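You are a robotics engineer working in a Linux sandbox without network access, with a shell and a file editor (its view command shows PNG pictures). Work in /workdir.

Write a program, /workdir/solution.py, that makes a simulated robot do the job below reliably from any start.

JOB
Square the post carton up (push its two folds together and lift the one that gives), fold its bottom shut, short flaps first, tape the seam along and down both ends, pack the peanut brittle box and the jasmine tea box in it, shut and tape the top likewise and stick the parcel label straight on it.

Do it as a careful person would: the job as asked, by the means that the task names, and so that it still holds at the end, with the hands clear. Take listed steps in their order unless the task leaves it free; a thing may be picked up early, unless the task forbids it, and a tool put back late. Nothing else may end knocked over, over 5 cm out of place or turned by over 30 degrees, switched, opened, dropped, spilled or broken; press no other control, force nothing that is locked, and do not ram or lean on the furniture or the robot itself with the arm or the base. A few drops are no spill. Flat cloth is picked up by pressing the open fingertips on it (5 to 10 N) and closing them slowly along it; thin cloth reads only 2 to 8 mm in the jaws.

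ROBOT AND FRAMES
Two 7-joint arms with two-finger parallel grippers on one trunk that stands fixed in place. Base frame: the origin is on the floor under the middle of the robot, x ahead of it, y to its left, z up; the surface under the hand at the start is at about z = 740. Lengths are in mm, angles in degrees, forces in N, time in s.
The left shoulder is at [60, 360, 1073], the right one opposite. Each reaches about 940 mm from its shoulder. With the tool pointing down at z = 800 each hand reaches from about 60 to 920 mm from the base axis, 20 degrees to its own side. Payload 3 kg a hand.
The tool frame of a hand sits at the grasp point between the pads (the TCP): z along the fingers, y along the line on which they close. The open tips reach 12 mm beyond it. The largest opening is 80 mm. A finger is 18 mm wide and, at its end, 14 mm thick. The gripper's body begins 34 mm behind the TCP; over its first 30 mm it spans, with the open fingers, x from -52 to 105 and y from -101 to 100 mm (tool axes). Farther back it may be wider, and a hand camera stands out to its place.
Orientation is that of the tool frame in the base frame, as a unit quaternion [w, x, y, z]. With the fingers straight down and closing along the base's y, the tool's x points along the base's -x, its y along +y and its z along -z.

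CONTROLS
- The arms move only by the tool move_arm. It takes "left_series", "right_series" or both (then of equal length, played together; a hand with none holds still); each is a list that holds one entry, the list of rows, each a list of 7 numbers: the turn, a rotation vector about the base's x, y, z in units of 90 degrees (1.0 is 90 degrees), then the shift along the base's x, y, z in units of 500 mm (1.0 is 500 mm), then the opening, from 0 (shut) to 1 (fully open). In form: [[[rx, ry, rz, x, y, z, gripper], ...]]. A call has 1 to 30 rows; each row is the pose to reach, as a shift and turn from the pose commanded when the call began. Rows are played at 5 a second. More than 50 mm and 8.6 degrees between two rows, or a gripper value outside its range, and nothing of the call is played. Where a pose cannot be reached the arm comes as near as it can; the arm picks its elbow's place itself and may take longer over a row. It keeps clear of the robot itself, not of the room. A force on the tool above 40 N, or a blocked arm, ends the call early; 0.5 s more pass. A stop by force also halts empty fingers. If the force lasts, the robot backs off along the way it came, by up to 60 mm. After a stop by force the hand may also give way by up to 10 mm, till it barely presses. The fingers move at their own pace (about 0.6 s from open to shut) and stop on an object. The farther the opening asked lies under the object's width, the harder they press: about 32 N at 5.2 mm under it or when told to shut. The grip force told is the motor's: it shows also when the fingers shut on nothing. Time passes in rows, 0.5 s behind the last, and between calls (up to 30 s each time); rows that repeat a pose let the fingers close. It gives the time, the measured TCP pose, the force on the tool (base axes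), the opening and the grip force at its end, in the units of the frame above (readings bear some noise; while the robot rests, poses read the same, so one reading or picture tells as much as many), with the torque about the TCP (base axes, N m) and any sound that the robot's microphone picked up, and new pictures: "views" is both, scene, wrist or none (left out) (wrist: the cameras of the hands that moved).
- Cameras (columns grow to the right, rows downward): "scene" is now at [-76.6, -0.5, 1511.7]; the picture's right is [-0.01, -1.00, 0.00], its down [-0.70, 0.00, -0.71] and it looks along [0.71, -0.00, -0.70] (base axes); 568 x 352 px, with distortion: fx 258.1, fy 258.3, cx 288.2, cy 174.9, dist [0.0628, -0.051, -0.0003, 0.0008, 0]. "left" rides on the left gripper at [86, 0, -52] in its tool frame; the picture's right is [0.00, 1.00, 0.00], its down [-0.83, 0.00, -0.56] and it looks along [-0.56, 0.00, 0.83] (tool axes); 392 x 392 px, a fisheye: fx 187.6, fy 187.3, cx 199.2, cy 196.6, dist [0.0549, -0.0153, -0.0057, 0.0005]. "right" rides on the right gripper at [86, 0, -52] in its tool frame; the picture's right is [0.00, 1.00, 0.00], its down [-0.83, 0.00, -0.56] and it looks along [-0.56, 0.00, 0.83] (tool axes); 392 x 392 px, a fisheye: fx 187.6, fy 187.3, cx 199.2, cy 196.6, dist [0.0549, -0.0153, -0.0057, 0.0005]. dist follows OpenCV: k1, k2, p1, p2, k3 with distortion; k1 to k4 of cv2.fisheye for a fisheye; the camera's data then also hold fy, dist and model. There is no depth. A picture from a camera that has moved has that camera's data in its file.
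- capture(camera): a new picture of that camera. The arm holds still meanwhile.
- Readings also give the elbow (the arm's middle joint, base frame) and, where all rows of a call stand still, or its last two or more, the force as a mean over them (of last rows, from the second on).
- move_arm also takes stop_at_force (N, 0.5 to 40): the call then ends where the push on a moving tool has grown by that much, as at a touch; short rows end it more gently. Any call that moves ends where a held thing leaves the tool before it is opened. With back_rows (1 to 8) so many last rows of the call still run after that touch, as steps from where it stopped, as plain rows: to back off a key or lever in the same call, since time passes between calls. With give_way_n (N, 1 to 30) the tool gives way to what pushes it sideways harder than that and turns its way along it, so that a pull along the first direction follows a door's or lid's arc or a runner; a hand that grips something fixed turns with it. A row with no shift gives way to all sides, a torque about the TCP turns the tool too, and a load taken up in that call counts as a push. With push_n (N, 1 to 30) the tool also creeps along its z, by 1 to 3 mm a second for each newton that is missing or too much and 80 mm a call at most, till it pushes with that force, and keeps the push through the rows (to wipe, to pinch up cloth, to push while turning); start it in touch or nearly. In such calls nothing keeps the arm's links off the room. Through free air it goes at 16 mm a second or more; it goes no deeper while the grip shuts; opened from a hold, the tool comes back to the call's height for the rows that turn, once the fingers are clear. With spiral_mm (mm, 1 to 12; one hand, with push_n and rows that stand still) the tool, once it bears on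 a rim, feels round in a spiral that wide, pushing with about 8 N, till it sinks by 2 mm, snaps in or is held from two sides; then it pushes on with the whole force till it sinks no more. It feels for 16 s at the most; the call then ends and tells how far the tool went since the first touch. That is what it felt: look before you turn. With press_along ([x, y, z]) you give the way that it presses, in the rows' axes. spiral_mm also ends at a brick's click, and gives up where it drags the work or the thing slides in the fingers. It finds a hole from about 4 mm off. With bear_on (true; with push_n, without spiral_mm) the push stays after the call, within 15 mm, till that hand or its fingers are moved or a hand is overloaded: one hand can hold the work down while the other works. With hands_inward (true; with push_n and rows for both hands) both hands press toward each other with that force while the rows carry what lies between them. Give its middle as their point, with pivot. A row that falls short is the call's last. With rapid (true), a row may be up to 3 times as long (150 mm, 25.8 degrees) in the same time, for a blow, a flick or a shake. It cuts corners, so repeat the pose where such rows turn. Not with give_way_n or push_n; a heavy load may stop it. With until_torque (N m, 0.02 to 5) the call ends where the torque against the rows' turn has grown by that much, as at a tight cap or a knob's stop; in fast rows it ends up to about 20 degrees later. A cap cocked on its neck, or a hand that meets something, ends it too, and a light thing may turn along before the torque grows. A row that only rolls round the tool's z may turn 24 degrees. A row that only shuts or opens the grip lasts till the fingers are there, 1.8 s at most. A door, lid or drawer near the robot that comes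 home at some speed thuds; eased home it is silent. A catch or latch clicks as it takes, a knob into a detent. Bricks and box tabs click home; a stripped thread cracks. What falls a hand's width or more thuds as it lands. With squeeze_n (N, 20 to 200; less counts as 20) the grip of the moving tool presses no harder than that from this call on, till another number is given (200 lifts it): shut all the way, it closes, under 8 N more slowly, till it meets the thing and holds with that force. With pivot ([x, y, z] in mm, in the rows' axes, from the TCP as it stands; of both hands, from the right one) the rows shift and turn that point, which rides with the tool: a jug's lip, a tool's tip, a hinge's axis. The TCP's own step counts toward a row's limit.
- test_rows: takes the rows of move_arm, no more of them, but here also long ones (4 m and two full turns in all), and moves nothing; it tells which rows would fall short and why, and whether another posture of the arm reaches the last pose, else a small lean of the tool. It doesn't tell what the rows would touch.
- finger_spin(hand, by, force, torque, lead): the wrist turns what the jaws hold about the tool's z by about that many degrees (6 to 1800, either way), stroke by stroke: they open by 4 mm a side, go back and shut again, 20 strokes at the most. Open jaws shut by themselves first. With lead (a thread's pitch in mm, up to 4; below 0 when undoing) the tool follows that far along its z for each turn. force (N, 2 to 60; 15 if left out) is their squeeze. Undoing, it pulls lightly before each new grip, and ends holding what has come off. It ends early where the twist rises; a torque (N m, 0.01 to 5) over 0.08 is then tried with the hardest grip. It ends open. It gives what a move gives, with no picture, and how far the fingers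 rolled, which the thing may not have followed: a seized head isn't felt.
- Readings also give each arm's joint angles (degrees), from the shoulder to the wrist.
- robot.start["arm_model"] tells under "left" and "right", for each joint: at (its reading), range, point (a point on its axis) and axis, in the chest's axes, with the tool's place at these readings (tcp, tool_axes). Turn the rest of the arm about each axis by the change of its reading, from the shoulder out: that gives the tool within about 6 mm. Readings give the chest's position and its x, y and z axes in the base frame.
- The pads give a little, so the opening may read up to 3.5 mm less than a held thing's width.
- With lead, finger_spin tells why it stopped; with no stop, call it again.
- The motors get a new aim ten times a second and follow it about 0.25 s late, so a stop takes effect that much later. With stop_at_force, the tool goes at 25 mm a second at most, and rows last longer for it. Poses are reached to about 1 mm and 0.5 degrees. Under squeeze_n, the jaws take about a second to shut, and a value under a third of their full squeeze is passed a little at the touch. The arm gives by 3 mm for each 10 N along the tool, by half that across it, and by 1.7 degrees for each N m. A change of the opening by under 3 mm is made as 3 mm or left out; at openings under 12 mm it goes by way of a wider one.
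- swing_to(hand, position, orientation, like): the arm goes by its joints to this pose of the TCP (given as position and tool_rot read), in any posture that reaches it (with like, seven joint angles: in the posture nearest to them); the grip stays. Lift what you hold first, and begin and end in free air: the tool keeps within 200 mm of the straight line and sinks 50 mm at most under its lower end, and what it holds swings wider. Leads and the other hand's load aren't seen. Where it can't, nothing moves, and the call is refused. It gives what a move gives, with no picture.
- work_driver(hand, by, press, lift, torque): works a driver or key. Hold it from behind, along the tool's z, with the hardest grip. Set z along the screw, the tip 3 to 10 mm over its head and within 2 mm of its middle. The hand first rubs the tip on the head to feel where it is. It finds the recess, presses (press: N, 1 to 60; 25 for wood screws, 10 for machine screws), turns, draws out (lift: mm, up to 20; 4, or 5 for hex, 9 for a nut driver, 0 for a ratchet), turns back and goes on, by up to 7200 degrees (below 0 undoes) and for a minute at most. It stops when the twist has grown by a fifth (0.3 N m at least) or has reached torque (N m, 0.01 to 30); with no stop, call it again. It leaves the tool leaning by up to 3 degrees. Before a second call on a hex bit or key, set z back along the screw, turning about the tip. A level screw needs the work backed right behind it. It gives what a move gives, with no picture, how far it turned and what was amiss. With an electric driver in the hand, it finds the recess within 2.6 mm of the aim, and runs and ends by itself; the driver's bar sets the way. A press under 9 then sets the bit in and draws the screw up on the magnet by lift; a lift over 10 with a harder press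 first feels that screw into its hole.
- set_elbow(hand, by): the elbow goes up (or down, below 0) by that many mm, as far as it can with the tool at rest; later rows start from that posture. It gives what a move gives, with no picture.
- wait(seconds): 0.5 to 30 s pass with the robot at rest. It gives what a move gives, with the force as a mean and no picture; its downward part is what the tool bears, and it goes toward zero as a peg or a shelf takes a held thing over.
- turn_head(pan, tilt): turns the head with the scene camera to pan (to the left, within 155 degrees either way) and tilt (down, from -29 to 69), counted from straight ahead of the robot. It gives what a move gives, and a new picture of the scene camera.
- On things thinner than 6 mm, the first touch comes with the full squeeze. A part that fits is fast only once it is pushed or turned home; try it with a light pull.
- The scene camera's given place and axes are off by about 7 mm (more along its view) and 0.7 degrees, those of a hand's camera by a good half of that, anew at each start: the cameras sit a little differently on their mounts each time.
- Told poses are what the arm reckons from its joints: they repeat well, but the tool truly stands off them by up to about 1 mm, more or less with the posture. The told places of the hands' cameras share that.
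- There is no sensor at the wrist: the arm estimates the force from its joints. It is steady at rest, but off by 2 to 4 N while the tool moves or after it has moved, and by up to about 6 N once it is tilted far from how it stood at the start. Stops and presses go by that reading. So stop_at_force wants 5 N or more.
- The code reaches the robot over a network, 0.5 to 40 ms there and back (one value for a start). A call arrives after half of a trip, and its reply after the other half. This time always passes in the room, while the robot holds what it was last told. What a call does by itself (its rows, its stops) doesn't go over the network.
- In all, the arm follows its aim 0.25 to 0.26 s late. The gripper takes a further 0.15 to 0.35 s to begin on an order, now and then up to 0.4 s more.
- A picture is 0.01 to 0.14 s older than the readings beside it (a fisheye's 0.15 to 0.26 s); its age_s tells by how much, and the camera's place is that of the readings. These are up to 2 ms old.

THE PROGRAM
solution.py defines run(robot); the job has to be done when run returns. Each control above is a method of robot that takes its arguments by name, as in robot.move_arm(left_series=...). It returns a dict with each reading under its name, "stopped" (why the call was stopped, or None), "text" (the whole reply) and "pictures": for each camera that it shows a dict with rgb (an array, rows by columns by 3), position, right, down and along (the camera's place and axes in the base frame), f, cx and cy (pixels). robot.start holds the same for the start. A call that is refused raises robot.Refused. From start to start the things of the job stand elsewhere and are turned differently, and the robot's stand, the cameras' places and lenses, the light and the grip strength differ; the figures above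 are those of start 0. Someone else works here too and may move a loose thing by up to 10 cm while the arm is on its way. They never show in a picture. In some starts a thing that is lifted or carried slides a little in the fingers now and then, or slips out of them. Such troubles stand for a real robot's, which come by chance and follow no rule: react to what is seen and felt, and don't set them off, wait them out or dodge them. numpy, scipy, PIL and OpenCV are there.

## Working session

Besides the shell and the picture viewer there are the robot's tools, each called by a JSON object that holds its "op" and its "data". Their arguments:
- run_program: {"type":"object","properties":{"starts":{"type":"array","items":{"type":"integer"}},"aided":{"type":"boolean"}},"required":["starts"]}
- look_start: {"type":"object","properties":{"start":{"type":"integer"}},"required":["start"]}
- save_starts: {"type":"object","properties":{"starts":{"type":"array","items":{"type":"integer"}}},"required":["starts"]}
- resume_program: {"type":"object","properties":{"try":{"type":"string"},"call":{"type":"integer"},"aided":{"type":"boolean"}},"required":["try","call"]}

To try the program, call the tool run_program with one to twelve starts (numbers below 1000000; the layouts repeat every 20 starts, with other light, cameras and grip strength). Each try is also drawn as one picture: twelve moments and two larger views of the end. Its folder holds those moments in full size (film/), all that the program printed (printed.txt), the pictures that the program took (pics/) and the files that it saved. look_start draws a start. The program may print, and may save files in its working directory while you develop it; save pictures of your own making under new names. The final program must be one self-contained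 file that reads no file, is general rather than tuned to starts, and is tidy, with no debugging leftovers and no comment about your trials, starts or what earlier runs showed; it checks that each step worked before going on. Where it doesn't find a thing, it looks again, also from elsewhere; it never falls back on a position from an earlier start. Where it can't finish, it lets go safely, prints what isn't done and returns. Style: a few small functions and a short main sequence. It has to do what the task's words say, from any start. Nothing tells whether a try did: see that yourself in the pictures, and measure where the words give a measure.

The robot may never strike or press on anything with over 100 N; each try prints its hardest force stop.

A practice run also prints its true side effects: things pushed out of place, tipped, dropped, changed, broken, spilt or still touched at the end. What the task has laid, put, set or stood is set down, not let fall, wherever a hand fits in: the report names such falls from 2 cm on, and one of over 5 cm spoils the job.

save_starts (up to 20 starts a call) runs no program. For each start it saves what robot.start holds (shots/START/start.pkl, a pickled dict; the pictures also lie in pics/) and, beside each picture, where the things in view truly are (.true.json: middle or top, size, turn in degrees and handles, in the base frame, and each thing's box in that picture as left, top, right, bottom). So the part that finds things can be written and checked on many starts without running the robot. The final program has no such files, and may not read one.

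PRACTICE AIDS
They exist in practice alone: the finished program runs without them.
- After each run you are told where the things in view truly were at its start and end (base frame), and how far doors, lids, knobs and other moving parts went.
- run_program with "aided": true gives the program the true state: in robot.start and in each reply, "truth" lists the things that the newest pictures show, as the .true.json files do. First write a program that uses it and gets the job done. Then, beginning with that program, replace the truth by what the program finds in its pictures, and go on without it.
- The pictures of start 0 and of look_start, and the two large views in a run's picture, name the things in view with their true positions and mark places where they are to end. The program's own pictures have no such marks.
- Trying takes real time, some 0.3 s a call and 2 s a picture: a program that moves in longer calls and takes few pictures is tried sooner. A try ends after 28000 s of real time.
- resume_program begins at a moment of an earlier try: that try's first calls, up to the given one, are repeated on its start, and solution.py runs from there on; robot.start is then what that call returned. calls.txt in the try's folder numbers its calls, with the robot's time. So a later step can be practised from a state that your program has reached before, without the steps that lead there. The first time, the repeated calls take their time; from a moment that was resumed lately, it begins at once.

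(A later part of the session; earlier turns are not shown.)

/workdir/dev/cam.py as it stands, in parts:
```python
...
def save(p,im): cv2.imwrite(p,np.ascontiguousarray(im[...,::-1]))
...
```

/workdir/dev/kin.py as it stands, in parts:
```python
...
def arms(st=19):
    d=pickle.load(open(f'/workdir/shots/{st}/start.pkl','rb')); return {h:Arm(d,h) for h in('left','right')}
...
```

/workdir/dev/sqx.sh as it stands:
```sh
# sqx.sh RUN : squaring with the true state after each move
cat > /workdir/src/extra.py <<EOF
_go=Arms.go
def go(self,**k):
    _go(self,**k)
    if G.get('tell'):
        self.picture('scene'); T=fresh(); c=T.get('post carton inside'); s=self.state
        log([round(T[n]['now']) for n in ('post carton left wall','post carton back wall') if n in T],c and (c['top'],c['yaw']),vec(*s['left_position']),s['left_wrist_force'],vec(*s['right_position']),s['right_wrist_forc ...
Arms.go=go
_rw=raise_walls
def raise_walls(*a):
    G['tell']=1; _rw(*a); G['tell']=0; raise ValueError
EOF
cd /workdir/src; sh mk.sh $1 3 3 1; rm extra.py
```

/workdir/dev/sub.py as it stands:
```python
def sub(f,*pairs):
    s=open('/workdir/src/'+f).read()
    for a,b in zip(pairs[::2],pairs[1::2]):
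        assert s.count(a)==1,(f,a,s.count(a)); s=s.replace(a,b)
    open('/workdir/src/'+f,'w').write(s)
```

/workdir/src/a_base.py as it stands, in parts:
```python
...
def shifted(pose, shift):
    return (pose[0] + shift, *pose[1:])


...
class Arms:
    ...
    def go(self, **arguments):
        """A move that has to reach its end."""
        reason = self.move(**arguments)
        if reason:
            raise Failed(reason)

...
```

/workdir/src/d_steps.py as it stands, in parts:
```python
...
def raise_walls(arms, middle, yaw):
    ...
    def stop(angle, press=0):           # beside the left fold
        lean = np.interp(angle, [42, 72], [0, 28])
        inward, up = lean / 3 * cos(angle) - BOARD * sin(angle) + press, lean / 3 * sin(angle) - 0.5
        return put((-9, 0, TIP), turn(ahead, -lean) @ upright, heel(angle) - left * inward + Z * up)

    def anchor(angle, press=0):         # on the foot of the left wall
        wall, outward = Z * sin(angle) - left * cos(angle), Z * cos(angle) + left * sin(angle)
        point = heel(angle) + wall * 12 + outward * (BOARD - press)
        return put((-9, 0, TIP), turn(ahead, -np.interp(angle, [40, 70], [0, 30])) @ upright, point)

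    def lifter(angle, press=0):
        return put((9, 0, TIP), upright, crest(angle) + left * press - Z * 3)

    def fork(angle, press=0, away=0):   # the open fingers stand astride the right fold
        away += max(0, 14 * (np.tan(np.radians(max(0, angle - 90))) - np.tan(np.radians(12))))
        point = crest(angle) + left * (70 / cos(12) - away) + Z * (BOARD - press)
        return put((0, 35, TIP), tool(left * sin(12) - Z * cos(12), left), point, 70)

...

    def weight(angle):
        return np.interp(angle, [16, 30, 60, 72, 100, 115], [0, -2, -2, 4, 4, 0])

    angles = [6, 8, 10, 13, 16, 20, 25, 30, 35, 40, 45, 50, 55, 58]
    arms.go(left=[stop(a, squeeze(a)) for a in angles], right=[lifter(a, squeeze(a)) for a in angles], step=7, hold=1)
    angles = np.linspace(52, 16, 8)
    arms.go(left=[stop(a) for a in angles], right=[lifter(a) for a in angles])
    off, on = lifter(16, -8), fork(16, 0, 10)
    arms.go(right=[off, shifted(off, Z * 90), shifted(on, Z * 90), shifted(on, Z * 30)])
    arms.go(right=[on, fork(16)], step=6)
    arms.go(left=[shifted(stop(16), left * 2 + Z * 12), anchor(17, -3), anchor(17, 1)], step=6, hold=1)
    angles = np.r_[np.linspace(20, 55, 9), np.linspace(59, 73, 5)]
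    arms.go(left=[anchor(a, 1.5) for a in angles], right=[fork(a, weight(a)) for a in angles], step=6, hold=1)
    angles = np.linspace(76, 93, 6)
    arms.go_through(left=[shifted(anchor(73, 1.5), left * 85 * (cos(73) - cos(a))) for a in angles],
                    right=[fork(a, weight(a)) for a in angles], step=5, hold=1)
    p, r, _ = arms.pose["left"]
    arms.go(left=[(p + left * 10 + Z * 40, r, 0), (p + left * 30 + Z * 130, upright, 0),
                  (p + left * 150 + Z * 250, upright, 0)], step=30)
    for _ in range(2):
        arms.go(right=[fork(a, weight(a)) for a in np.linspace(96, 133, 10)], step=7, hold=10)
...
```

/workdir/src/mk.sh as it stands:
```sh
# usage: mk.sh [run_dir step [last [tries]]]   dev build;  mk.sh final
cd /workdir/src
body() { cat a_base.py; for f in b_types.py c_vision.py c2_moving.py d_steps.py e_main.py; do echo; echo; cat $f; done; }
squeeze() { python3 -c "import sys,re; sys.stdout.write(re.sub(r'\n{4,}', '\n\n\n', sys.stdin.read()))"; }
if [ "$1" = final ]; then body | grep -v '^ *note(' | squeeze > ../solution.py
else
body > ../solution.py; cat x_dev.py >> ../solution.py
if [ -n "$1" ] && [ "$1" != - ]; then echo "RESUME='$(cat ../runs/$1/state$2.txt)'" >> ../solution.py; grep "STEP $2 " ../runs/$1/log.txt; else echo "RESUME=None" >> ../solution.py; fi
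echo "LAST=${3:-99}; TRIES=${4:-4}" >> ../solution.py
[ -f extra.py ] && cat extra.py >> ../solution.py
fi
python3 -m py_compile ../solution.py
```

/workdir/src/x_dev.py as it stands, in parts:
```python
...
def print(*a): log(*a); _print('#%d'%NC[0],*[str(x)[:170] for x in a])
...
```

```bash
cd /workdir; ls runs | tail -20; cat runs/127*/log.txt | cut -c1-220 | tail -40
```

```text
125_start205
125_start206
125_start207
125_start208
125_start209
125_start210
125_start211
126_start202
126_start209
126_start212
126_start213
126_start214
126_start215
126_start216
126_start217
126_start218
126_start219
126_start220
126_start221
127_start212
#41 STEP 3 square the carton up
#45   see card fish [ 601.7 -253.9   -5.4    3. ] 1.00 [[563.0, -174.0, -95.0]]
#55   see card fish [ 531.1 -289.7    0.1    3.2] 0.99 [[485.0, -213.0, -90.0]]
#57 [2, 178] ([485.0, -213.0, 818.0], -90.0) [530.7 -90.1 843.3] [-0.8, 0.7, 0.4] [ 531.3 -491.2  844.8] [-0.9, 0.6, -0.1]
#59 [2, 178] ([485.0, -213.0, 818.0], -90.0) [530.8 -89.9 764.1] [-1.1, 0.3, 1.3] [ 532.  -490.5  765. ] [-0.5, -0.2, -0.1]
#61 [2, 178] ([485.0, -213.0, 818.0], -90.0) [531.1 -90.  753.8] [-1.1, 0.7, 0.2] [ 531.6 -490.5  755.1] [1.8, 0.8, 2.7]
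#64 [7, 173] ([487.0, -207.0, 818.0], -90.0) [533.8 -89.4 753.8] [-4.3, 29.1, 8.0] [ 531.4 -473.7  768.5] [0.6, -27.0, 0.5]
#66 [60, 120] ([486.0, -283.0, 821.0], -90.0) [ 531.4 -158.9  756.3] [-0.8, 2.6, -1.3] [ 531.7 -478.9  879.6] [-0.3, -2.7, 0.2]
#68 [13, 167] ([485.0, -231.0, 818.0], -90.0) [530.4 -94.  754.8] [-1.0, -0.9, 0.2] [ 532.1 -478.9  794. ] [-0.9, 0.5, 1.5]
#70 [13, 167] ([485.0, -231.0, 818.0], -90.0) [530.6 -94.2 755. ] [-1.1, 0.3, 0.7] [ 531.8 -444.4  822.4] [0.2, 0.9, -1.5]
#72 [11, 169] ([486.0, -222.0, 822.0], -90.0) [530.5 -94.2 754.9] [-1.4, -0.3, 0.9] [ 531.9 -434.7  793.1] [-0.5, -0.8, 0.1]
#74 [10, 170] ([486.0, -228.0, 821.0], -90.0) [ 530.6 -107.5  761.4] [-1.6, 0.1, 1.5] [ 531.9 -434.9  793.1] [-0.7, -0.7, 0.6]
#76 [2, 178] ([487.0, -252.0, 818.0], -90.0) [ 531.2 -168.1  763.3] [-1.8, -1.9, 4.4] [ 531.5 -411.2  891.3] [0.2, -1.1, -1.3]
#79 [2, 178] ([486.0, -225.0, 818.0], -90.0) [ 530.7   12.5 1010.6] [-0.4, 0.3, -0.8] [ 531.7 -359.6  896.8] [-0.5, 2.1, -0.7]
#81 [2, 178] ([486.0, -225.0, 818.0], -90.0) [ 530.7   12.2 1010.9] [-1.1, 0.4, 0.6] [ 531.7 -274.6  861.5] [0.2, -1.1, 2.0]
#83 [2, 178] ([486.0, -225.0, 818.0], -90.0) [ 530.7   12.2 1010.8] [-0.8, -0.2, 0.2] [ 531.  -362.4  903.5] [0.1, 1.2, -0.7]
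#85 [2, 178] ([486.0, -225.0, 818.0], -90.0) [ 530.7   12.2 1010.9] [-0.5, 0.1, 0.1] [ 531.4 -274.3  861.6] [1.0, -1.8, 1.0]
#87 [2, 178] ([486.0, -225.0, 818.0], -90.0) [ 530.7   12.1 1010.9] [-0.6, 0.9, 0.0] [ 530.9 -361.9  903. ] [-1.6, 0.4, 0.2]
#89 [2, 178] ([486.0, -225.0, 818.0], -90.0) [ 530.7   12.2 1010.9] [-0.8, -0.2, -0.6] [ 531.6 -415.7  956.8] [-1.3, 1.1, -2.5]
#89 NOT DONE square the carton up ValueError()
#89 Traceback (most recent call last):
  File "solution.py", line 1609, in run
    if not _persist(arms,step,TRIES): print('NOT DONE',name); return
           ~~~~~~~~^^^^^^^^^^^^^^^^^
  File "solution.py", line 1515, in persist
    step()
    ~~~~^^
  File "solution.py", line 1529, in <lambda>
    ("square the carton up", lambda: square_up(arms, eyes)),
                                     ~~~~~~~~~^^^^^^^^^^^^
  File "solution.py", line 944, in square_up
    raise_walls(arms, middle, yaw)
    ~~~~~~~~~~~^^^^^^^^^^^^^^^^^^^
  File "solution.py", line 1624, in raise_walls
    G['tell']=1; _rw(*a); G['tell']=0; raise ValueError
                                       ^^^^^^^^^^^^^^^^
ValueError
```

```bash
cd /workdir; cat src/c_vision.py src/b_types.py
```

```text
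# ---------------------------------------------------------------- shapes
# A shape is an array of blocks; a block is a corner and the three edges that leave it.

CORNERS = np.array([(1, *corner) for corner in product((0, 1), repeat=3)], float)
EDGES = np.array([(1, *np.roll((t, *ends), k)) for k in range(3) for ends in product((0, 1), repeat=2)
                  for t in np.linspace(0.03, 0.97, 16)])


def block(middle, size, yaw=0):
    edges = (turn(Z, yaw) * size).T
    return np.array([[middle - edges.sum(axis=0) / 2, *edges]])


def placed(shape, x, y, yaw):
    shape = shape @ turn(Z, yaw).T
    shape[:, 0] += x, y, TABLE
    return shape


def tube(skew, upper=(0, 0, 0, 0), lower=(0, 0, 0, 0)):
    """The carton about its middle, with its walls along z. Its flaps are folded in by these angles."""
    slant = heading(skew)[0]
    walls = ((X, Y, slant * WIDTH / 2), (X, -Y, -slant * WIDTH / 2),
             (slant, np.cross(Z, slant), -X * LENGTH / 2), (slant, np.cross(slant, Z), X * LENGTH / 2))
    blocks = []
    for k, (way, outward, middle) in enumerate(walls):
        span, height = (LENGTH, DEPTH) if k < 2 else (WIDTH, DEPTH - 2 * SHORT_DROP)
        blocks.append([middle - way * span / 2 - Z * height / 2, way * span, outward * BOARD, Z * height])
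        for up, angle in (Z, upper[k]), (-Z, lower[k]):
            face, width = outward * cos(angle) + up * sin(angle), span - 2 * BOARD
            corner = middle + (outward - face) * BOARD / 2 + up * height / 2 - way * width / 2
            blocks.append([corner, way * width, face * BOARD, (up * cos(angle) - outward * sin(angle)) * FLAP])
    return np.array(blocks)


def lying_shape(x, y, yaw, skew):
    """The carton on a long wall; with little skew it is flat."""
    shape = tube(skew) @ np.array([-Y, Z, -X])
    shape[:, 0, 2] += WIDTH / 2 * sin(skew) + BOARD
    return placed(shape, x, y, yaw)


def standing_shape(hinge, x, y, yaw, skew, *flaps):
    shape = tube(skew, flaps, [0 if hinge > TABLE + DEPTH + 20 else 90] * 4)
    shape[:, 0, 2] += hinge - TABLE - DEPTH / 2
    return placed(shape, x, y, yaw)


def on_end_shape(x, y, yaw, *flaps):
    """The carton on a short wall, its open end toward the robot."""
    shape = tube(90, flaps, [90] * 4) @ np.array([Z, Y, -X])
    shape[:, 0, 2] += LENGTH / 2 + BOARD
    return placed(shape, x, y, yaw)


Kind = namedtuple("Kind", "size blocks colour yaws")
PEANUT, TEA, GUN, LABEL = "peanut brittle box", "jasmine tea box", "tape gun", "parcel label"
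KINDS = {
    PEANUT: Kind((110, 52, 36), block(Z * 18, (110, 52, 36)), "yellow", range(0, 180, 10)),
    TEA: Kind((80, 50, 40), block(Z * 20, (80, 50, 40)), "green", range(0, 180, 10)),
    GUN: Kind((306, 124, 58), np.vstack([block(vec(-89, -17, 29), (128, 22, 30))] + [
        block(vec(34, 10, 47), (102, 27.3, 20), yaw) for yaw in range(0, 180, 30)]), "gun", range(-180, 180, 10)),
    LABEL: Kind((114, 76, 75), block(Z * 75, (114, 76, 0.2)), "white", range(-60, 61, 10)),
}


# ---------------------------------------------------------------- finding shapes in pictures

def project(picture, points):
    x, y, z = np.moveaxis((points - picture["position"]) @ picture["axes"].T, -1, 0)
    k = picture["dist"]
    if picture["model"] == "fisheye":
        radius = np.hypot(x, y) + 1e-9
        angle = np.arctan2(radius, z)
        scale = np.polyval([*k[::-1], 1], np.minimum(angle, 1.4) ** 2) * angle / radius
    else:
        scale = np.polyval([k[4], k[1], k[0], 1], np.minimum((x ** 2 + y ** 2) / z ** 2, 2)) / z
    return np.float32(x * scale * picture["f"] + picture["cx"]), np.float32(y * scale * picture["fy"] + picture["cy"])


def colours_at(picture, points):
    return cv2.remap(np.float32(picture["rgb"]), *project(picture, points), cv2.INTER_LINEAR)


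def grid(xs, ys, z=TABLE):
    return np.stack(np.meshgrid(xs, ys, [z]), -1)[:, :, 0]


def remounted(picture, error):
    """The picture with its camera shifted along and turned about its own axes."""
    axes = Rotation.from_rotvec(-np.radians(error[3:])).as_matrix() @ picture["axes"]
    return dict(picture, position=picture["position"] + error[:3] @ picture["axes"], axes=axes)


def table_grey(picture):
    """The commonest hue on the table is that of its grey top; warm hues, like the card's, count less."""
    rgb = cv2.blur(colours_at(picture, grid(np.arange(520, 760, 4), np.arange(-750, 350, 4))), (3, 3)).reshape(-1, 3)
    rgb = rgb[rgb.min(axis=1) > 40]
    hues = np.log(rgb[:, ::2] / rgb[:, 1:2])
    grey = max(hues[::50], key=lambda hue: np.sum(norm(hues - hue, axis=1) < 0.05) * np.exp(2 * (hue[1] - hue[0])))
    return np.median(rgb[norm(hues - grey, axis=1) < 0.05], axis=0)


def coloured(rgb, colour):
    """Marks the pixels of a colour; the table's grey is 1."""
    r, g, b = np.moveaxis(rgb + 0.02, -1, 0)
    warmth = (r - b) / (r + b)
    hue = (g - b) / np.maximum(r - b, 0.01)                 # glare leaves it as it is
    return {"card": (warmth > 0.14) & (g > 0.55 * r) & (r > 0.08), "gun": (warmth > 0.15) & (g < 0.71 * r) & (r > 0.15),
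            "yellow": (warmth > 0.12) & (hue > 0.6) & (r > 0.5), "green": (g > 1.12 * r) & (g > 1.1 * b),
            "white": (b > np.clip(0.8 * b.max(), 1.1, 1.3)) & (abs(warmth) < 0.2)}[colour]


def square(reach, pitch):
    return np.ones([int(reach / pitch) * 2 + 1] * 2)


class Plan:
    """The part of a picture round a shape, laid out on a level plane, with the pixels of one colour marked."""

    def __init__(self, picture, shape, colour, margin, pitch):
        corners = (CORNERS @ shape).reshape(-1, 3)
        self.picture, self.pitch, self.origin = picture, pitch, Z * corners[:, 2].mean()
        seen = self.pixels(corners) * pitch
        low, high = seen.min(axis=0) - margin, seen.max(axis=0) + margin
        self.origin[:2] = low
        xs, ys = (np.arange(start, stop, pitch) for start, stop in zip(low, high))
        self.rgb = colours_at(picture, grid(xs, ys, self.origin[2]))
        self.mask = self.marked(colour)
        if colour != "card":                    # fills the print in
            self.mask = cv2.morphologyEx(self.mask, cv2.MORPH_CLOSE, square(7, pitch))
        if colour == "yellow" and corners[:, 2].min() < TABLE + 1:      # in glare or shade it looks like card
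            self.mask |= cv2.dilate(self.mask, square(18, pitch)) & self.marked("card")

    def marked(self, colour):
        return cv2.medianBlur(np.uint8(coloured(self.rgb, colour)), 3)

    def pixels(self, points):
        eye = self.picture["position"]
        rays = points - eye
        on_plane = eye + rays * (self.origin[2] - eye[2]) / np.minimum(rays[..., 2:], -20)
        return (on_plane - self.origin)[..., :2] / self.pitch

    def cover(self, shape):
        image = np.zeros_like(self.mask)
        for corners in self.pixels(CORNERS @ shape):
            cv2.fillConvexPoly(image, cv2.convexHull(np.int32(corners * 16)), 1, shift=4)
        return image

    def mismatch(self, shape):
        """The area in which a shape and the marked pixels differ."""
        return np.sum(self.cover(shape) != self.mask) * self.pitch ** 2

    def depth(self, mask):
        """How far each pixel lies inside a mask, in mm."""
        inside, outside = (np.minimum(cv2.distanceTransform(m, cv2.DIST_L2, 5), 500) for m in (mask, 1 - mask))
        return cv2.GaussianBlur(inside - outside, (0, 0), 1) * self.pitch

    def sample(self, image, points):
        return map_coordinates(image, self.pixels(points).T[::-1], output=float, order=1, mode="nearest")

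    def outline(self, shape):
        """Which points of a shape's edges make its outline, less those that the left hand may hide."""
        points = (EDGES @ shape).reshape(-1, 3)
        long_enough = np.repeat(norm(shape[:, 1:], axis=2) > 10, len(EDGES) // 3)
        in_sight = norm(points - self.picture["left hand"], axis=1) > 100
        cover = cv2.morphologyEx(self.cover(shape), cv2.MORPH_CLOSE, square(5, self.pitch))
        return long_enough & in_sight & (self.sample(self.depth(cover), points) < 1.6 * self.pitch)


def search(plan, shape, guess, yaws):
    """The values (x, y, yaw, ...) at which a shape matches the marked pixels best."""
    best = -1, guess
    for yaw in yaws:
        cover = plan.cover(shape(*guess[:2], yaw, *guess[3:]))
        x, y, w, h = cv2.boundingRect(cv2.dilate(cover, np.ones((9, 9))))
        scores = cv2.matchTemplate(np.float32(plan.mask), np.float32(cover[y:y + h, x:x + w]), cv2.TM_CCOEFF_NORMED)
        _, score, _, (u, v) = cv2.minMaxLoc(scores)
        if score > best[0]:
            best = score, vec(guess[0] + (u - x) * plan.pitch, guess[1] + (v - y) * plan.pitch, yaw, *guess[3:])
    return best[1]


def fit(plans, shape_in, guess, spread):
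    """Fits a shape's outline to the marked pixels. Returns its values and the share of the outline that agrees."""
    depths = [plan.depth(plan.mask) for plan in plans]
    guess, spread = np.r_[guess, 0], np.r_[spread, 0.5]         # the last value is the margin that blur adds
    values = guess

    def misses(values):
        return np.concatenate([plan.sample(depth, (EDGES @ shape_in(plan, values[:-1])).reshape(-1, 3)[outline])
                               for plan, depth, outline in zip(plans, depths, outlines)]) - values[-1]

    for reach in vec(8, 4, 2, 1.5) * plans[0].pitch:
        outlines = [plan.outline(shape_in(plan, values[:-1])) for plan in plans]
        values = least_squares(lambda v: np.r_[np.tanh(misses(v) / reach) * reach, 3 * (v - guess) / spread],
                               values, x_scale=spread, ftol=1e-4, max_nfev=25).x
    return values[:-1], np.mean(abs(misses(values)) < 2 * reach)


def locate(picture, shape, colour, guess, spread, reach, yaws):
    """Looks for a shape within reach of a guess. Returns its values and the share of its outline that agrees."""
    pitch = np.clip(norm(picture["position"] - (*guess[:2], TABLE)) / picture["f"] * 0.65, 1, 3)
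    for margin in reach, 50:
        guess = search(Plan(picture, shape(*guess), colour, margin, 3.5), shape, guess, yaws)
        plan = Plan(picture, shape(*guess), colour, 70, pitch)
        for k in np.flatnonzero(spread[3:] >= 10) + 3:       # folds that may stand at any angle
            angles = guess[k] + np.arange(-90, 91, 10)
            guess = min((np.r_[guess[:k], angle, guess[k + 1:]] for angle in angles if -70 < angle < 100),
                        key=lambda values: plan.mismatch(shape(*values)) + 15 * abs(values[k] - guess[k]))
    return fit([plan], lambda _, values: shape(*values), guess, spread)


def calibrate(pictures, flat, spread):
    """Fits a camera's mount to its pictures of the flat carton. Returns the mount, the carton and the agreement."""
    def as_seen(plan, values):
        told, true = plan.picture, remounted(plan.picture, values[4:])
        shape = lying_shape(*values[:4])
        shape[:, 0] -= true["position"]
        shape = shape @ true["axes"].T @ told["axes"]
        shape[:, 0] += told["position"]
        return shape

    pitch = 1.25 if pictures[0]["model"] == "fisheye" else 3
    plans = [Plan(picture, lying_shape(*flat), "card", 60, pitch) for picture in pictures]
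    values, share = fit(plans, as_seen, np.r_[flat, np.zeros(6)], spread)
    return values[4:], values[:4], share


def edge_across(picture, xs, ys, levels):
    """The line (slope, x at y = 0) across the table on which the brightness rises most clearly between two levels."""
    def rises(slope):
        points = grid(xs, ys)
        points[..., 0] += (points[..., 1] - ys.mean()) * slope
        blue = np.clip(colours_at(picture, points)[..., 2], *levels)
        return (blue[:, 4:] - blue[:, :-4]).mean(axis=0)

    slope = max(np.arange(-0.45, 0.46, 0.015), key=lambda slope: rises(slope).max())
    return vec(slope, xs[rises(slope).argmax() + 2] - ys.mean() * slope)
class Carton(namedtuple("Carton", "middle yaw hinge skew flaps", defaults=(90.0, (0.0, 0.0, 0.0, 0.0)))):
    """The standing carton: its middle on the floor plan, the yaw of its seam, the height of its long flaps' hinges,
    the angle between its walls, and how far the left, right, near and far flap are folded in."""

    @property
    def along(self):
        return heading(self.yaw)[0]

    @property
    def across(self):
        return heading(self.yaw)[1]

    def at(self, x, y, z):
        return self.middle + self.along * x + self.across * y + Z * (self.hinge + z)

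    def folded(self, **angles):
        return self._replace(flaps=tuple(angles.get(name, angle) for name, angle in zip(FLAPS, self.flaps)))


class Thing(namedtuple("Thing", "middle yaw size")):
    """An upright block on the table."""

    def outline(self):
        steps = np.linspace(-0.5, 0.5, 9)
        ring = [(a, b, 0) for t in steps for s in (-0.5, 0.5) for a, b in ((t, s), (s, t))]
        return self.middle + (np.array(ring) * self.size) @ turn(Z, self.yaw).T + Z * TABLE

    def gap(self, points):
        """How near the points come to it; below zero they are in it. Heights are sure, so they count fourfold."""
        local = (points - self.middle) @ turn(Z, self.yaw)
        outside = np.abs(local[:, :2]) - vec(*self.size[:2]) / 2
        aside = norm(np.maximum(outside, 0), axis=1) + np.minimum(outside.max(axis=1), 0)
        return np.maximum(aside, 4 * (local[:, 2] - TABLE - self.size[2])).min()
```

```bash
cd /workdir/dev; cp -r ../src src_ctx15; python3 - <<'E'
from sub import sub
sub('d_steps.py','''    off, on = lifter(16, -8), fork(16, 0, 10)
    arms.go(right=[off, shifted(off, Z * 90), shifted(on, Z * 90), shifted(on, Z * 30)])
    arms.go(right=[on, fork(16)], step=6)
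    arms.go(left=[shifted(stop(16), left * 2 + Z * 12), anchor(17, -3), anchor(17, 1)], step=6, hold=1)
    angles = np.r_[np.linspace(20, 55, 9), np.linspace(59, 73, 5)]
''','''    arms.go(left=[shifted(stop(16), left * 2 + Z * 12), anchor(14, -3), anchor(14, 1)], step=6, hold=1)
    off, on = lifter(16, -12), fork(11, 0, 14)
    arms.go(right=[off, shifted(off, Z * 90), shifted(on, Z * 90), shifted(on, Z * 30)])
    arms.go(right=[on, fork(11)], step=6)
    angles = np.r_[np.linspace(15, 55, 11), np.linspace(59, 73, 5)]
''')
E
cd ..; sh dev/sqx.sh 126_start212
```

```text
#41 STEP 3 square the carton up
```

{"op": "resume_program", "data": {"try": "126_start212", "call": 41, "aided": true}}

```text
start 212: the program ran to its end; ended at 137 s after 49 calls; force stops 0; side effects: none; picture: runs/128_start212/film.png
truly, at the start (base frame, mm): post carton middle [607.0, -178.0, 742.0], turned -95.0 degrees; peanut brittle box middle [595.0, 42.0, 758.0], turned 167.0 degrees; post carton inside top [563.0, -174.0, 818.0], turned -95.0 degrees; jasmine tea box middle [639.0, 143.0, 760.0], turned 43.0 degrees; parcel label middle [785.0, 123.0, 815.0], turned -80.0 degrees; post carton back bottom flap middle [506.0, -320.0, 751.0], turned to 0.0 degrees (shut 90.0, open 0.0); post carton back wall middle [594.0, -327.0, 751.0], turned to 178.0 degrees (shut 90.0, open 0.0); post carton front bottom flap middle [519.0, -170.0, 742.0], turned to 0.0 degrees (shut 90.0, open 0.0); post carton left bottom flap middle [526.0, -136.0, 748.0], turned to 0.0 degrees (shut 90.0, open 0.0); post carton left wall middle [610.0, -143.0, 748.0], turned to 2.0 degrees (shut 90.0, open 0.0); post carton back top flap middle [683.0, -335.0, 751.0], turned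 to 0.0 degrees (shut 90.0, open 0.0); label feeder middle [811.0, 127.0, 777.0], turned -80.0 degrees; post carton front top flap middle [696.0, -186.0, 742.0], turned to 0.0 degrees (shut 90.0, open 0.0); post carton left top flap middle [695.0, -151.0, 748.0], turned to 0.0 degrees (shut 90.0, open 0.0); red tape gun middle [682.0, -542.0, 769.0], turned 23.0 degrees
truly, at the end (base frame, mm): post carton middle [531.0, -282.0, 742.0], turned -90.0 degrees; peanut brittle box middle [595.0, 42.0, 758.0], turned 167.0 degrees; post carton inside top [487.0, -282.0, 818.0], turned -90.0 degrees; jasmine tea box middle [639.0, 143.0, 760.0], turned 43.0 degrees; parcel label middle [785.0, 123.0, 815.0], turned -80.0 degrees; post carton back wall middle [531.0, -294.0, 895.0], turned to 94.4 degrees (shut 90.0, open 0.0); post carton right wall middle [531.0, -400.0, 818.0], turned to 85.6 degrees (shut 90.0, open 0.0); post carton right top flap middle [616.0, -401.0, 818.0], turned to -0.0 degrees (shut 90.0, open 0.0); post carton back top flap middle [620.0, -294.0, 895.0], turned to 0.0 degrees (shut 90.0, open 0.0); post carton right bottom flap middle [446.0, -399.0, 818.0], turned to -0.0 degrees (shut 90.0, open 0.0); post carton back bottom flap middle [443.0, -293.0, 895.0], turned to 0.0 degrees (shut 90.0, open 0.0); post carton front top flap middle [620.0, -283.0, 742.0], turned to 0.1 degrees (shut 90.0, open 0.0); post carton front bottom flap middle [443.0, -282.0, 742.0], turned to 0.1 degrees (shut 90.0, open 0.0); post carton left wall middle [532.0, -176.0, 819.0], turned to 85.6 degrees (shut 90.0, open 0.0); red tape gun middle [682.0, -542.0, 769.0], turned 23.0 degrees; post carton left bottom flap middle [447.0, -176.0, 819.0], turned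 to 0.0 degrees (shut 90.0, open 0.0)
truly, parts that move: post carton back bottom flap turns from 90 (shut) to 0 (open) degrees: 0 at the start, 0 to 0 on the way, 0 at the end; post carton back wall turns from 90 (shut) to 0 (open) degrees: 178 at the start, 47.2 to 178 on the way, 94.4 at the end; post carton front bottom flap turns from 90 (shut) to 0 (open) degrees: 0 at the start, 0 to 0.1 on the way, 0.1 at the end; post carton left bottom flap turns from 90 (shut) to 0 (open) degrees: 0 at the start, 0 to 0 on the way, 0 at the end; post carton left wall turns from 90 (shut) to 0 (open) degrees: 2 at the start, 2 to 132.8 on the way, 85.6 at the end; post carton back top flap turns from 90 (shut) to 0 (open) degrees: 0 at the start, 0 to 0 on the way, 0 at the end; post carton front top flap turns from 90 (shut) to 0 (open) degrees: 0 at the start, 0 to 0.1 on the way, 0.1 at the end; post carton left top flap turns from 90 (shut) to 0 (open) degrees: 0 at the start, 0 to 0 on the way, 0 at the end
#90 NOT DONE square the carton up ValueError()
```

```bash
cd /workdir; grep '^#[0-9]* \[' runs/128*/log.txt | cut -c1-220
```

```text
#57 [2, 178] ([486.0, -214.0, 818.0], -90.0) [531.3 -90.7 844.3] [-0.3, 0.7, -0.2] [ 531.4 -490.2  844.9] [-0.8, -0.8, -0.4]
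#59 [2, 178] ([486.0, -214.0, 818.0], -90.0) [531.5 -90.5 764.5] [-1.1, -0.5, 0.2] [ 530.4 -490.8  765.1] [0.6, 0.9, 0.1]
#61 [2, 178] ([486.0, -214.0, 818.0], -90.0) [531.2 -90.2 753.6] [0.2, 0.1, 0.4] [ 530.6 -490.6  755.1] [0.7, -0.5, 1.2]
#64 [6, 174] ([489.0, -207.0, 818.0], -90.0) [534.2 -89.7 753.5] [-4.1, 29.1, 7.6] [ 530.2 -473.9  768.8] [0.9, -28.0, 0.7]
#66 [58, 122] ([486.0, -282.0, 821.0], -90.0) [ 530.9 -158.1  755.7] [-1.1, 4.5, -1.4] [ 530.8 -481.1  880.1] [0.8, -3.7, 1.3]
#68 [14, 166] ([487.0, -216.0, 818.0], -90.0) [531.1 -95.2 754.8] [-1.0, -0.4, -0.1] [ 530.6 -478.8  793. ] [-0.2, -1.2, -0.1]
#70 [14, 166] ([487.0, -216.0, 818.0], -90.0) [ 531.6 -105.7  761.9] [-0.6, 3.0, 2.6] [ 530.4 -479.   793.2] [-0.1, -0.8, 0.0]
#72 [12, 168] ([487.0, -216.0, 818.0], -90.0) [ 531.1 -105.7  761.5] [-1.6, 2.7, 3.3] [ 530.9 -449.   809.3] [0.2, -0.1, 2.0]
#74 [11, 169] ([487.0, -214.0, 818.0], -90.0) [ 531.8 -104.4  761.6] [-1.7, 3.8, 4.4] [ 530.7 -436.8  780. ] [0.3, -7.0, 0.4]
#77 [72, 108] ([487.0, -289.0, 818.0], -90.0) [ 531.9 -164.9  760.7] [-1.0, 4.9, 1.5] [ 531.3 -413.1  894. ] [-1.6, -5.5, 6.0]
#80 [86, 94] ([488.0, -269.0, 818.0], -90.0) [ 531.3   12.3 1010.7] [-1.3, 0.7, -0.5] [ 531.3 -360.   900.7] [0.0, -4.1, 7.4]
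#82 [133, 47] ([487.0, -282.0, 818.0], -91.0) [ 531.4   12.3 1011.1] [-1.4, -0.3, 0.8] [ 531.  -274.   861.5] [-1.1, -0.7, 3.8]
#84 [90, 90] ([487.0, -282.0, 818.0], -91.0) [ 531.4   12.2 1011.1] [-1.7, -0.3, 0.3] [ 530.1 -362.8  902.9] [-0.1, 1.1, -1.2]
#86 [133, 47] ([487.0, -283.0, 818.0], -90.0) [ 531.4   12.3 1011.1] [-1.5, -0.5, 0.4] [ 531.2 -274.3  861.4] [1.1, -1.1, 4.0]
#88 [91, 89] ([487.0, -282.0, 818.0], -90.0) [ 531.4   12.2 1011.1] [-1.7, -0.4, 0.8] [ 530.7 -362.   902.5] [-1.6, 2.0, 0.2]
#90 [86, 94] ([487.0, -282.0, 818.0], -90.0) [ 531.5   12.3 1011. ] [-1.3, -1.0, 0.1] [ 530.7 -416.1  956. ] [-0.8, 0.8, -2.4]
```

```bash
cd /workdir; grep -v 'see card' runs/126_start213/log.txt | cut -c1-230 | tail -50; awk '$1>=222 && $1<=345' runs/126_start213/joints.txt | sed 's/L \[.*w[0-9.]* R/R/' | cut -c1-190 | grep -n -i 'left the\|leaves\|slip\|row\|w2[0-9]'
```

```text
#0 STEP 0 look round
#19   cal [-2.  -1.8 -0.2 -0.   0.  -0.1] [ 621.1 -373.6    3.1    2.2] 1.00
#30   cal [-0.7  0.8  1.  -0.1 -0.1 -0.1] [ 621.1 -373.7    3.2    2.3] 0.98
#31   cal [ 2.1  3.7 15.4  0.2 -0.4 -0.1] [ 621.1 -373.7    3.1    2.3] 1.00
#32   see yellow radi [543.6 -73.1 158.7] 1.00 [540. -72. -21.]
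#32   see green radi [555.7 114.5 163.5] 1.00 [554. 116. -18.]
#32   see gun radi [ 614.9 -660.5   29.4] 0.82 [ 614. -665.   27.]
#32   see white radi [693.7 -15.2  20.4] 1.00 [695. -13. -69.]
#32 STEP 1 move the gun out of the way
#36   see gun fish [ 616.4 -665.    26.9] 0.82 [ 614. -665.   27.]
#36 STEP 2 make room for the work
#36 work {'bottom': (array([ 595., -240.,    0.]), np.float64(7.0)), 'top': (array([ 595., -240.,    0.]), np.float64(7.0))}
#39   see yellow fish [541.4 -72.3 159.9] 1.00 [540. -72. -21.]
#39 drag pea [123.6 247.3   0. ] 0.0 [  0.   0. 773.] [ 0. -1.] 20
#46 Backing off: the peanut brittle box is not between the fingers
#53 work {'bottom': (array([ 595., -240.,    0.]), np.float64(7.0)), 'top': (array([ 595., -240.,    0.]), np.float64(7.0))}
#57   see yellow fish [ 622.2 -118.9  160.9] 1.00 [ 619. -117.  -20.]
#59   see yellow fish [ 621.7 -119.2  160.5] 1.00 [ 619. -117.  -20.]
#59 drag pea [-151.7  159.2    0. ] 0.0 [-43.6  15.4 773. ] [-0.  -0.9] 17.778430061969445
#66 goods (array([30.4,  0.4, 33.9]), 0) 49.3 10.3
#75   see yellow fish [468.2  41.2 160.9] 1.00 [467.  41. -20.]
#77   see green fish [554.7 117.2 163.1] 1.00 [554. 116. -18.]
#79 STEP 3 square the carton up
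#118 STEP 4 stand it bottom up
#135 STEP 5 shut and tape the bottom
#139   see gun fish [ 616. -665.   27.] 0.89 [ 614. -665.   27.]
#206   see gun fish [ 616.4 -665.1   26.9] 0.89 [ 614. -665.   27.]
#212 gun (array([-30.7,  17.6,   0.5]), 90) 22.1 21.9
#214 sag 39.111111111111114 0.34285110956912596
#226 wall -124.89714721223191
#230 Backing off: stopped in row 20 (right hand): the held thing left the tool; the commanded pose is now the measured one
#239   see gun fish [ 621.4 -464.6  146.9] 0.59 [ 549. -452.  -15.]
#242   see gun fish [ 617.8 -472.3  128.7] 0.74 [ 549. -452.  -15.]
#244   see gun fish [ 619.  -469.9  134.7] 0.56 [ 549. -452.  -15.]
#248 Backing off: the tape gun is not between the fingers
#255   see gun fish [ 603.5 -482.2  162.2] 0.67 [ 533. -501.   16.]
#257   see gun fish [ 538.2 -500.7   17.1] 0.89 [ 533. -501.   16.]
#260   see gun fish [ 536.1 -500.5   15.9] 0.90 [ 533. -501.   16.]
#271   see gun fish [ 616.7 -665.9   26.3] 0.90 [ 613. -666.   27.]
#288   see gun fish [ 616.4 -666.1   26.3] 0.90 [ 613. -666.   27.]
#293 Backing off: stopped in row 8 (right hand): the held thing left the tool; the commanded pose is now the measured one
#302   see gun fish [ 604.9 -636.7   -4. ] 0.87 [ 602. -636.   -3.]
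#305   see gun fish [ 604.  -636.8   -2.9] 0.89 [ 602. -636.   -3.]
#316   see gun fish [ 617.2 -666.5   26.6] 0.89 [ 614. -666.   27.]
#333   see gun fish [ 617.2 -666.4   26.7] 0.90 [ 614. -666.   27.]
#338 Backing off: stopped in row 6 (right hand): the held thing left the tool; the commanded pose is now the measured one
#345 NOT DONE shut and tape the bottom
1:222 move_arm R [-24, 15, 15, 116, 78, 96, 18] [606, -238, 1098] F[0, 0, 8] w22.1  
2:223 move_arm R [-27, -2, 11, 143, 75, 101, -6] [462, -248, 1075] F[1, 3, 6] w22.4  
3:224 move_arm R [-29, -17, 5, 165, 66, 105, -32] [325, -256, 1039] F[-1, 3, -1] w22.1  
4:225 move_arm R [-29, -1, 2, 168, 60, 96, -76] [277, -259, 948] F[0, 2, -1] w22.1  
5:226 move_arm R [-28, 0, 3, 167, 62, 96, -76] [290, -258, 947] F[0, 2, -1] w22.1 stopped in row 7 (right hand): the force on the tool changed 
6:227 move_arm R [-27, 6, 4, 163, 63, 94, -67] [307, -258, 929] F[-5, 2, 0] w22.4  
7:228 move_arm R [-24, -4, 5, 155, 70, 100, -10] [388, -253, 1019] F[0, 3, -2] w22.7  
8:229 move_arm R [-25, -8, 4, 160, 68, 101, -11] [355, -254, 1018] F[-1, 4, -1] w22.7  
9:230 move_arm R [-31, 51, -2, 66, 37, 119, 2] [607, -556, 946] F[0, 1, 0] w0.0 stopped in row 20 (right hand): the held thing left the tool 
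36:263 move_arm R [-19, 25, 0, 139, 0, 15, -36] [509, -525, 768] F[-1, -1, 1] w22.1  
37:264 move_arm R [-19, 18, 0, 140, 0, 21, -36] [508, -525, 809] F[1, 1, -4] w22.1  
38:265 move_arm R [-32, 36, 0, 108, 0, 36, -58] [595, -694, 809] F[-1, -1, -3] w22.1  
39:266 move_arm R [-32, 39, 0, 107, 0, 33, -58] [594, -695, 783] F[-2, -2, 0] w22.1  
40:267 move_arm R [-32, 40, 0, 107, 0, 31, -59] [594, -694, 768] F[0, 0, 1] w22.1 stopped in row 7 (right hand): the force on the tool changed 
60:291 move_arm R [-30, 41, -1, 106, 0, 32, -59] [594, -696, 769] F[0, -3, 3] w22.1  
61:293 move_arm R [-30, 45, -2, 82, 7, 78, -40] [596, -675, 838] F[0, -1, 0] w0.0 stopped in row 8 (right hand): the held thing left the tool; 
74:308 move_arm R [-28, 35, -1, 117, 1, 27, -27] [570, -651, 769] F[0, 0, 2] w22.1  
75:309 move_arm R [-27, 30, -1, 118, 1, 31, -27] [570, -651, 809] F[0, -2, -4] w22.1  
76:310 move_arm R [-36, 35, 4, 108, -5, 35, -54] [594, -695, 810] F[-1, 1, -1] w22.1  
77:311 move_arm R [-36, 39, 4, 107, -5, 33, -55] [594, -695, 783] F[0, 1, -2] w22.1  
78:312 move_arm R [-36, 41, 4, 107, -5, 32, -55] [594, -695, 769] F[-1, 0, -1] w22.1 stopped in row 7 (right hand): the force on the tool changed 
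98:336 move_arm R [-31, 41, 0, 106, 0, 32, -59] [595, -695, 768] F[0, 0, 2] w22.1  
99:338 move_arm R [-30, 43, -1, 90, 4, 65, -46] [597, -685, 817] F[0, 0, -1] w0.0 stopped in row 6 (right hand): the held thing left the tool; 
```

```bash
cd /workdir; head -c 600 runs/126_start213/calls.txt; echo; grep -E '^ *(230|293|338)[ .:]' runs/126_start213/calls.txt | cut -c1-400; for d in runs/1[12][0-9]_start*; do if [ -f $d/log.txt ]; then g=$(grep -m1 ' gun (' $d/log.txt | awk '{print $NF}'); s=$(grep 'left the tool' $d/log.txt | sed 's/Backing off: stopped in //; s/: the held.*//' | tr '\n' ';'); [ -n "$s" ] && echo "$d grip $g $s"; fi; done
```

```text
1 1.1 s turn_head
2 1.8 s move_arm
3 3.6 s swing_to
4 4.3 s move_arm
5 6.0 s swing_to
6 6.0 s capture
7 6.3 s capture
8 6.4 s capture
9 8.0 s swing_to
10 9.2 s move_arm
11 9.2 s capture
12 10.7 s swing_to
13 11.8 s move_arm
14 11.8 s capture
15 13.9 s swing_to
16 15.0 s move_arm
17 15.0 s capture
18 16.1 s move_arm
19 18.6 s swing_to
20 21.2 s swing_to
21 22.4 s move_arm
22 22.4 s capture
23 25.1 s swing_to
24 26.2 s move_arm
25 26.2 s capture
26 28.6 s swing_to
27 29.8 s move_arm
28 29.8 s capture
29 30.7 s move_arm
30 33.7 s swing_to
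31 34.1 s capture
32 34.2 s capture
33 36.5 s move_arm
34 
230 457.8 s move_arm
293 564.5 s move_arm
338 639.0 s move_arm
runs/121_start154 grip 27.6 #309 row 7 (left hand);
runs/121_start157 grip  #66 row 4 (left hand);
runs/121_start162 grip 40.8 #249 row 25 (right hand);#433 row 4 (left hand);
runs/124_start162 grip 41.4 #318 row 5 (left hand);
runs/124_start29 grip 21.3 #291 row 4 (left hand);#315 row 5 (left hand);
runs/126_start213 grip 21.9 #230 row 20 (right hand);#293 row 8 (right hand);#338 row 6 (right hand);
runs/126_start215 grip 20.7 #324 Backing off: stopped (left hand);
runs/126_start216 grip 31.7 #324 Backing off: stopped (left hand);
```

```bash
cd /workdir; for d in runs/*_start*; do f=$d/log.txt; [ -f $f ] || f=$d/printed.txt; [ -f $f ] || continue; g=$(grep -m1 ' gun (' $f | awk '{print $NF}'); s=$(grep -E 'right hand\): the held|has slid' $f | sed 's/Backing off: //; s/stopped in //; s/(right hand): the held.*//; s/the gun has slid.*/slid/' | tr '\n' ';'); [ -n "$s" ] && echo "$d grip $g $s"; done; ls runs/126_start213/pics | sed -n '1,200p' | tr '\n' ' '
```

```text
runs/039_start19 grip  FAILED #109 row 18 ;
runs/040_start19 grip  12 224.7 [-30.5, 43.3, 8.2, 50.8, 38.1, 124.0, 29.5] 0.0 20.8 [ 0.4 -0.4 -1.1] [0.06, 0.25, 0.19] row 3 ;
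runs/041_start19 grip  10 223.7 0.0 20.8 (array([-158.4, -110.4,  292.5]), array([-106.4, -103.6,  371.4])) row 2 ;
runs/073_start29 grip 21.8 #38 row 6 ;
runs/073_start30 grip 21.8 #194 row 4 ;
runs/077_start30 grip 27.2 #212 row 4 ;#484 row 7 ;
runs/088_start29 grip 21.1 #193 slid;#290 slid;
runs/099_start110 grip  row 5 ;
runs/100_start113 grip  row 29 ;
runs/103_start145 grip 19.8 #172 slid;#208 slid;#244 slid;#280 slid;
runs/103_start148 grip 32.8 #192 row 9 ;
runs/103_start29 grip 20.8 #268 row 8 ;
runs/105_start148 grip  #23 ((-120, -57, -127), 'row 23 ;
runs/121_start162 grip 40.8 #178 slid;#249 row 25 ;
runs/125_start203 grip  row 20 ;slid;
runs/125_start209 grip  row 23 ;
runs/125_start210 grip  slid;
runs/126_start213 grip 21.9 #230 row 20 ;#293 row 8 ;#338 row 6 ;
000_left.json 000_left.png 000_right.json 000_right.png 000_scene.json 000_scene.png 001_scene.json 001_scene.png 006_scene.json 006_scene.png 007_left.json 007_left.png 008_right.json 008_right.png 011_right.json 011_right.png 015_right.json 015_right.png 018_right.json 018_right.png 024_left.json 024_left.png 028_left.json 028_left.png 031_left.json 031_left.png 035_scene.json 035_scene.png 036_scene.json 036_scene.png 041_right.json 041_right.png 044_left.json 044_left.png 068_left.json 068_left.png 070_left.json 070_left.png 079_left.json 079_left.png 091_left.json 091_left.png 093_left.json 093_left.png 100_right.json 100_right.png 113_right.json 113_right.png 145_right.json 145_right.png 147_right.json 147_right.png 164_right.json 164_right.png 169_right.json 169_right.png 174_right.json 174_right.png 182_right.json 182_right.png 190_right.json 190_right.png 198_right.json 198_right.png 206_right.json 206_right.png 208_right.json 208_right.png 222_right.json 222_right.png 230_right.json 230_right.png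 239_right.json 239_right.png 243_right.json 243_right.png 248_right.json 248_right.png 250_right.json 250_right.png 252_right.json 252_right.png 280_right.json 280_right.png 284_right.json 284_right.png 286_right.json 286_right.png 297_right.json 297_right.png 299_right.json 299_right.png 303_right.json 303_right.png 314_right.json 314_right.png 320_right.json 320_right.png 328_right.json 328_right.png 332_right.json 332_right.png 337_right.json 337_right.png 347_right.json 347_right.png 350_right.json 350_right.png 362_right.json 362_right.png 367_right.json 367_right.png 376_right.json 376_right.png 380_right.json 380_right.png 384_right.json 384_right.png 
```

```bash
cd /workdir; python3 - <<'E'
from PIL import Image
import glob
fs=['runs/126_start213/pics/%s_right.png'%k for k in ('280','284','286','297')]
g=sorted(glob.glob('runs/125_start209/pics/*_right.png'))
print(g[-14:])
fs+=g[-4:]
im=Image.new('RGB',(392*4,392*2))
for i,f in enumerate(fs): im.paste(Image.open(f),(392*(i%4),392*(i//4)))
im.save('/tmp/m.png')
E
ls runs/126_start213/pics/280*; cat runs/126_start213/pics/280_right.json | head -c 600
```

```text
['runs/125_start209/pics/503_right.png', 'runs/125_start209/pics/508_right.png', 'runs/125_start209/pics/513_right.png', 'runs/125_start209/pics/518_right.png', 'runs/125_start209/pics/524_right.png', 'runs/125_start209/pics/529_right.png', 'runs/125_start209/pics/534_right.png', 'runs/125_start209/pics/539_right.png', 'runs/125_start209/pics/544_right.png', 'runs/125_start209/pics/550_right.png', 'runs/125_start209/pics/555_right.png', 'runs/125_start209/pics/560_right.png', 'runs/125_start209/pics/565_right.png', 'runs/125_start209/pics/570_right.png']
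runs/126_start213/pics/280_right.json
runs/126_start213/pics/280_right.png
{"position": [517.9, -735.5, 1061.7], "right": [-0.4499, 0.893, -0.0061], "down": [0.7372, 0.3753, 0.5618], "along": [0.504, 0.2483, -0.8273], "f": 187.6, "cx": 199.2, "cy": 196.6, "fy": 187.3, "dist": [0.0549, -0.0153, -0.0057, 0.0005], "model": "fisheye", "age_s": 0.23}
```

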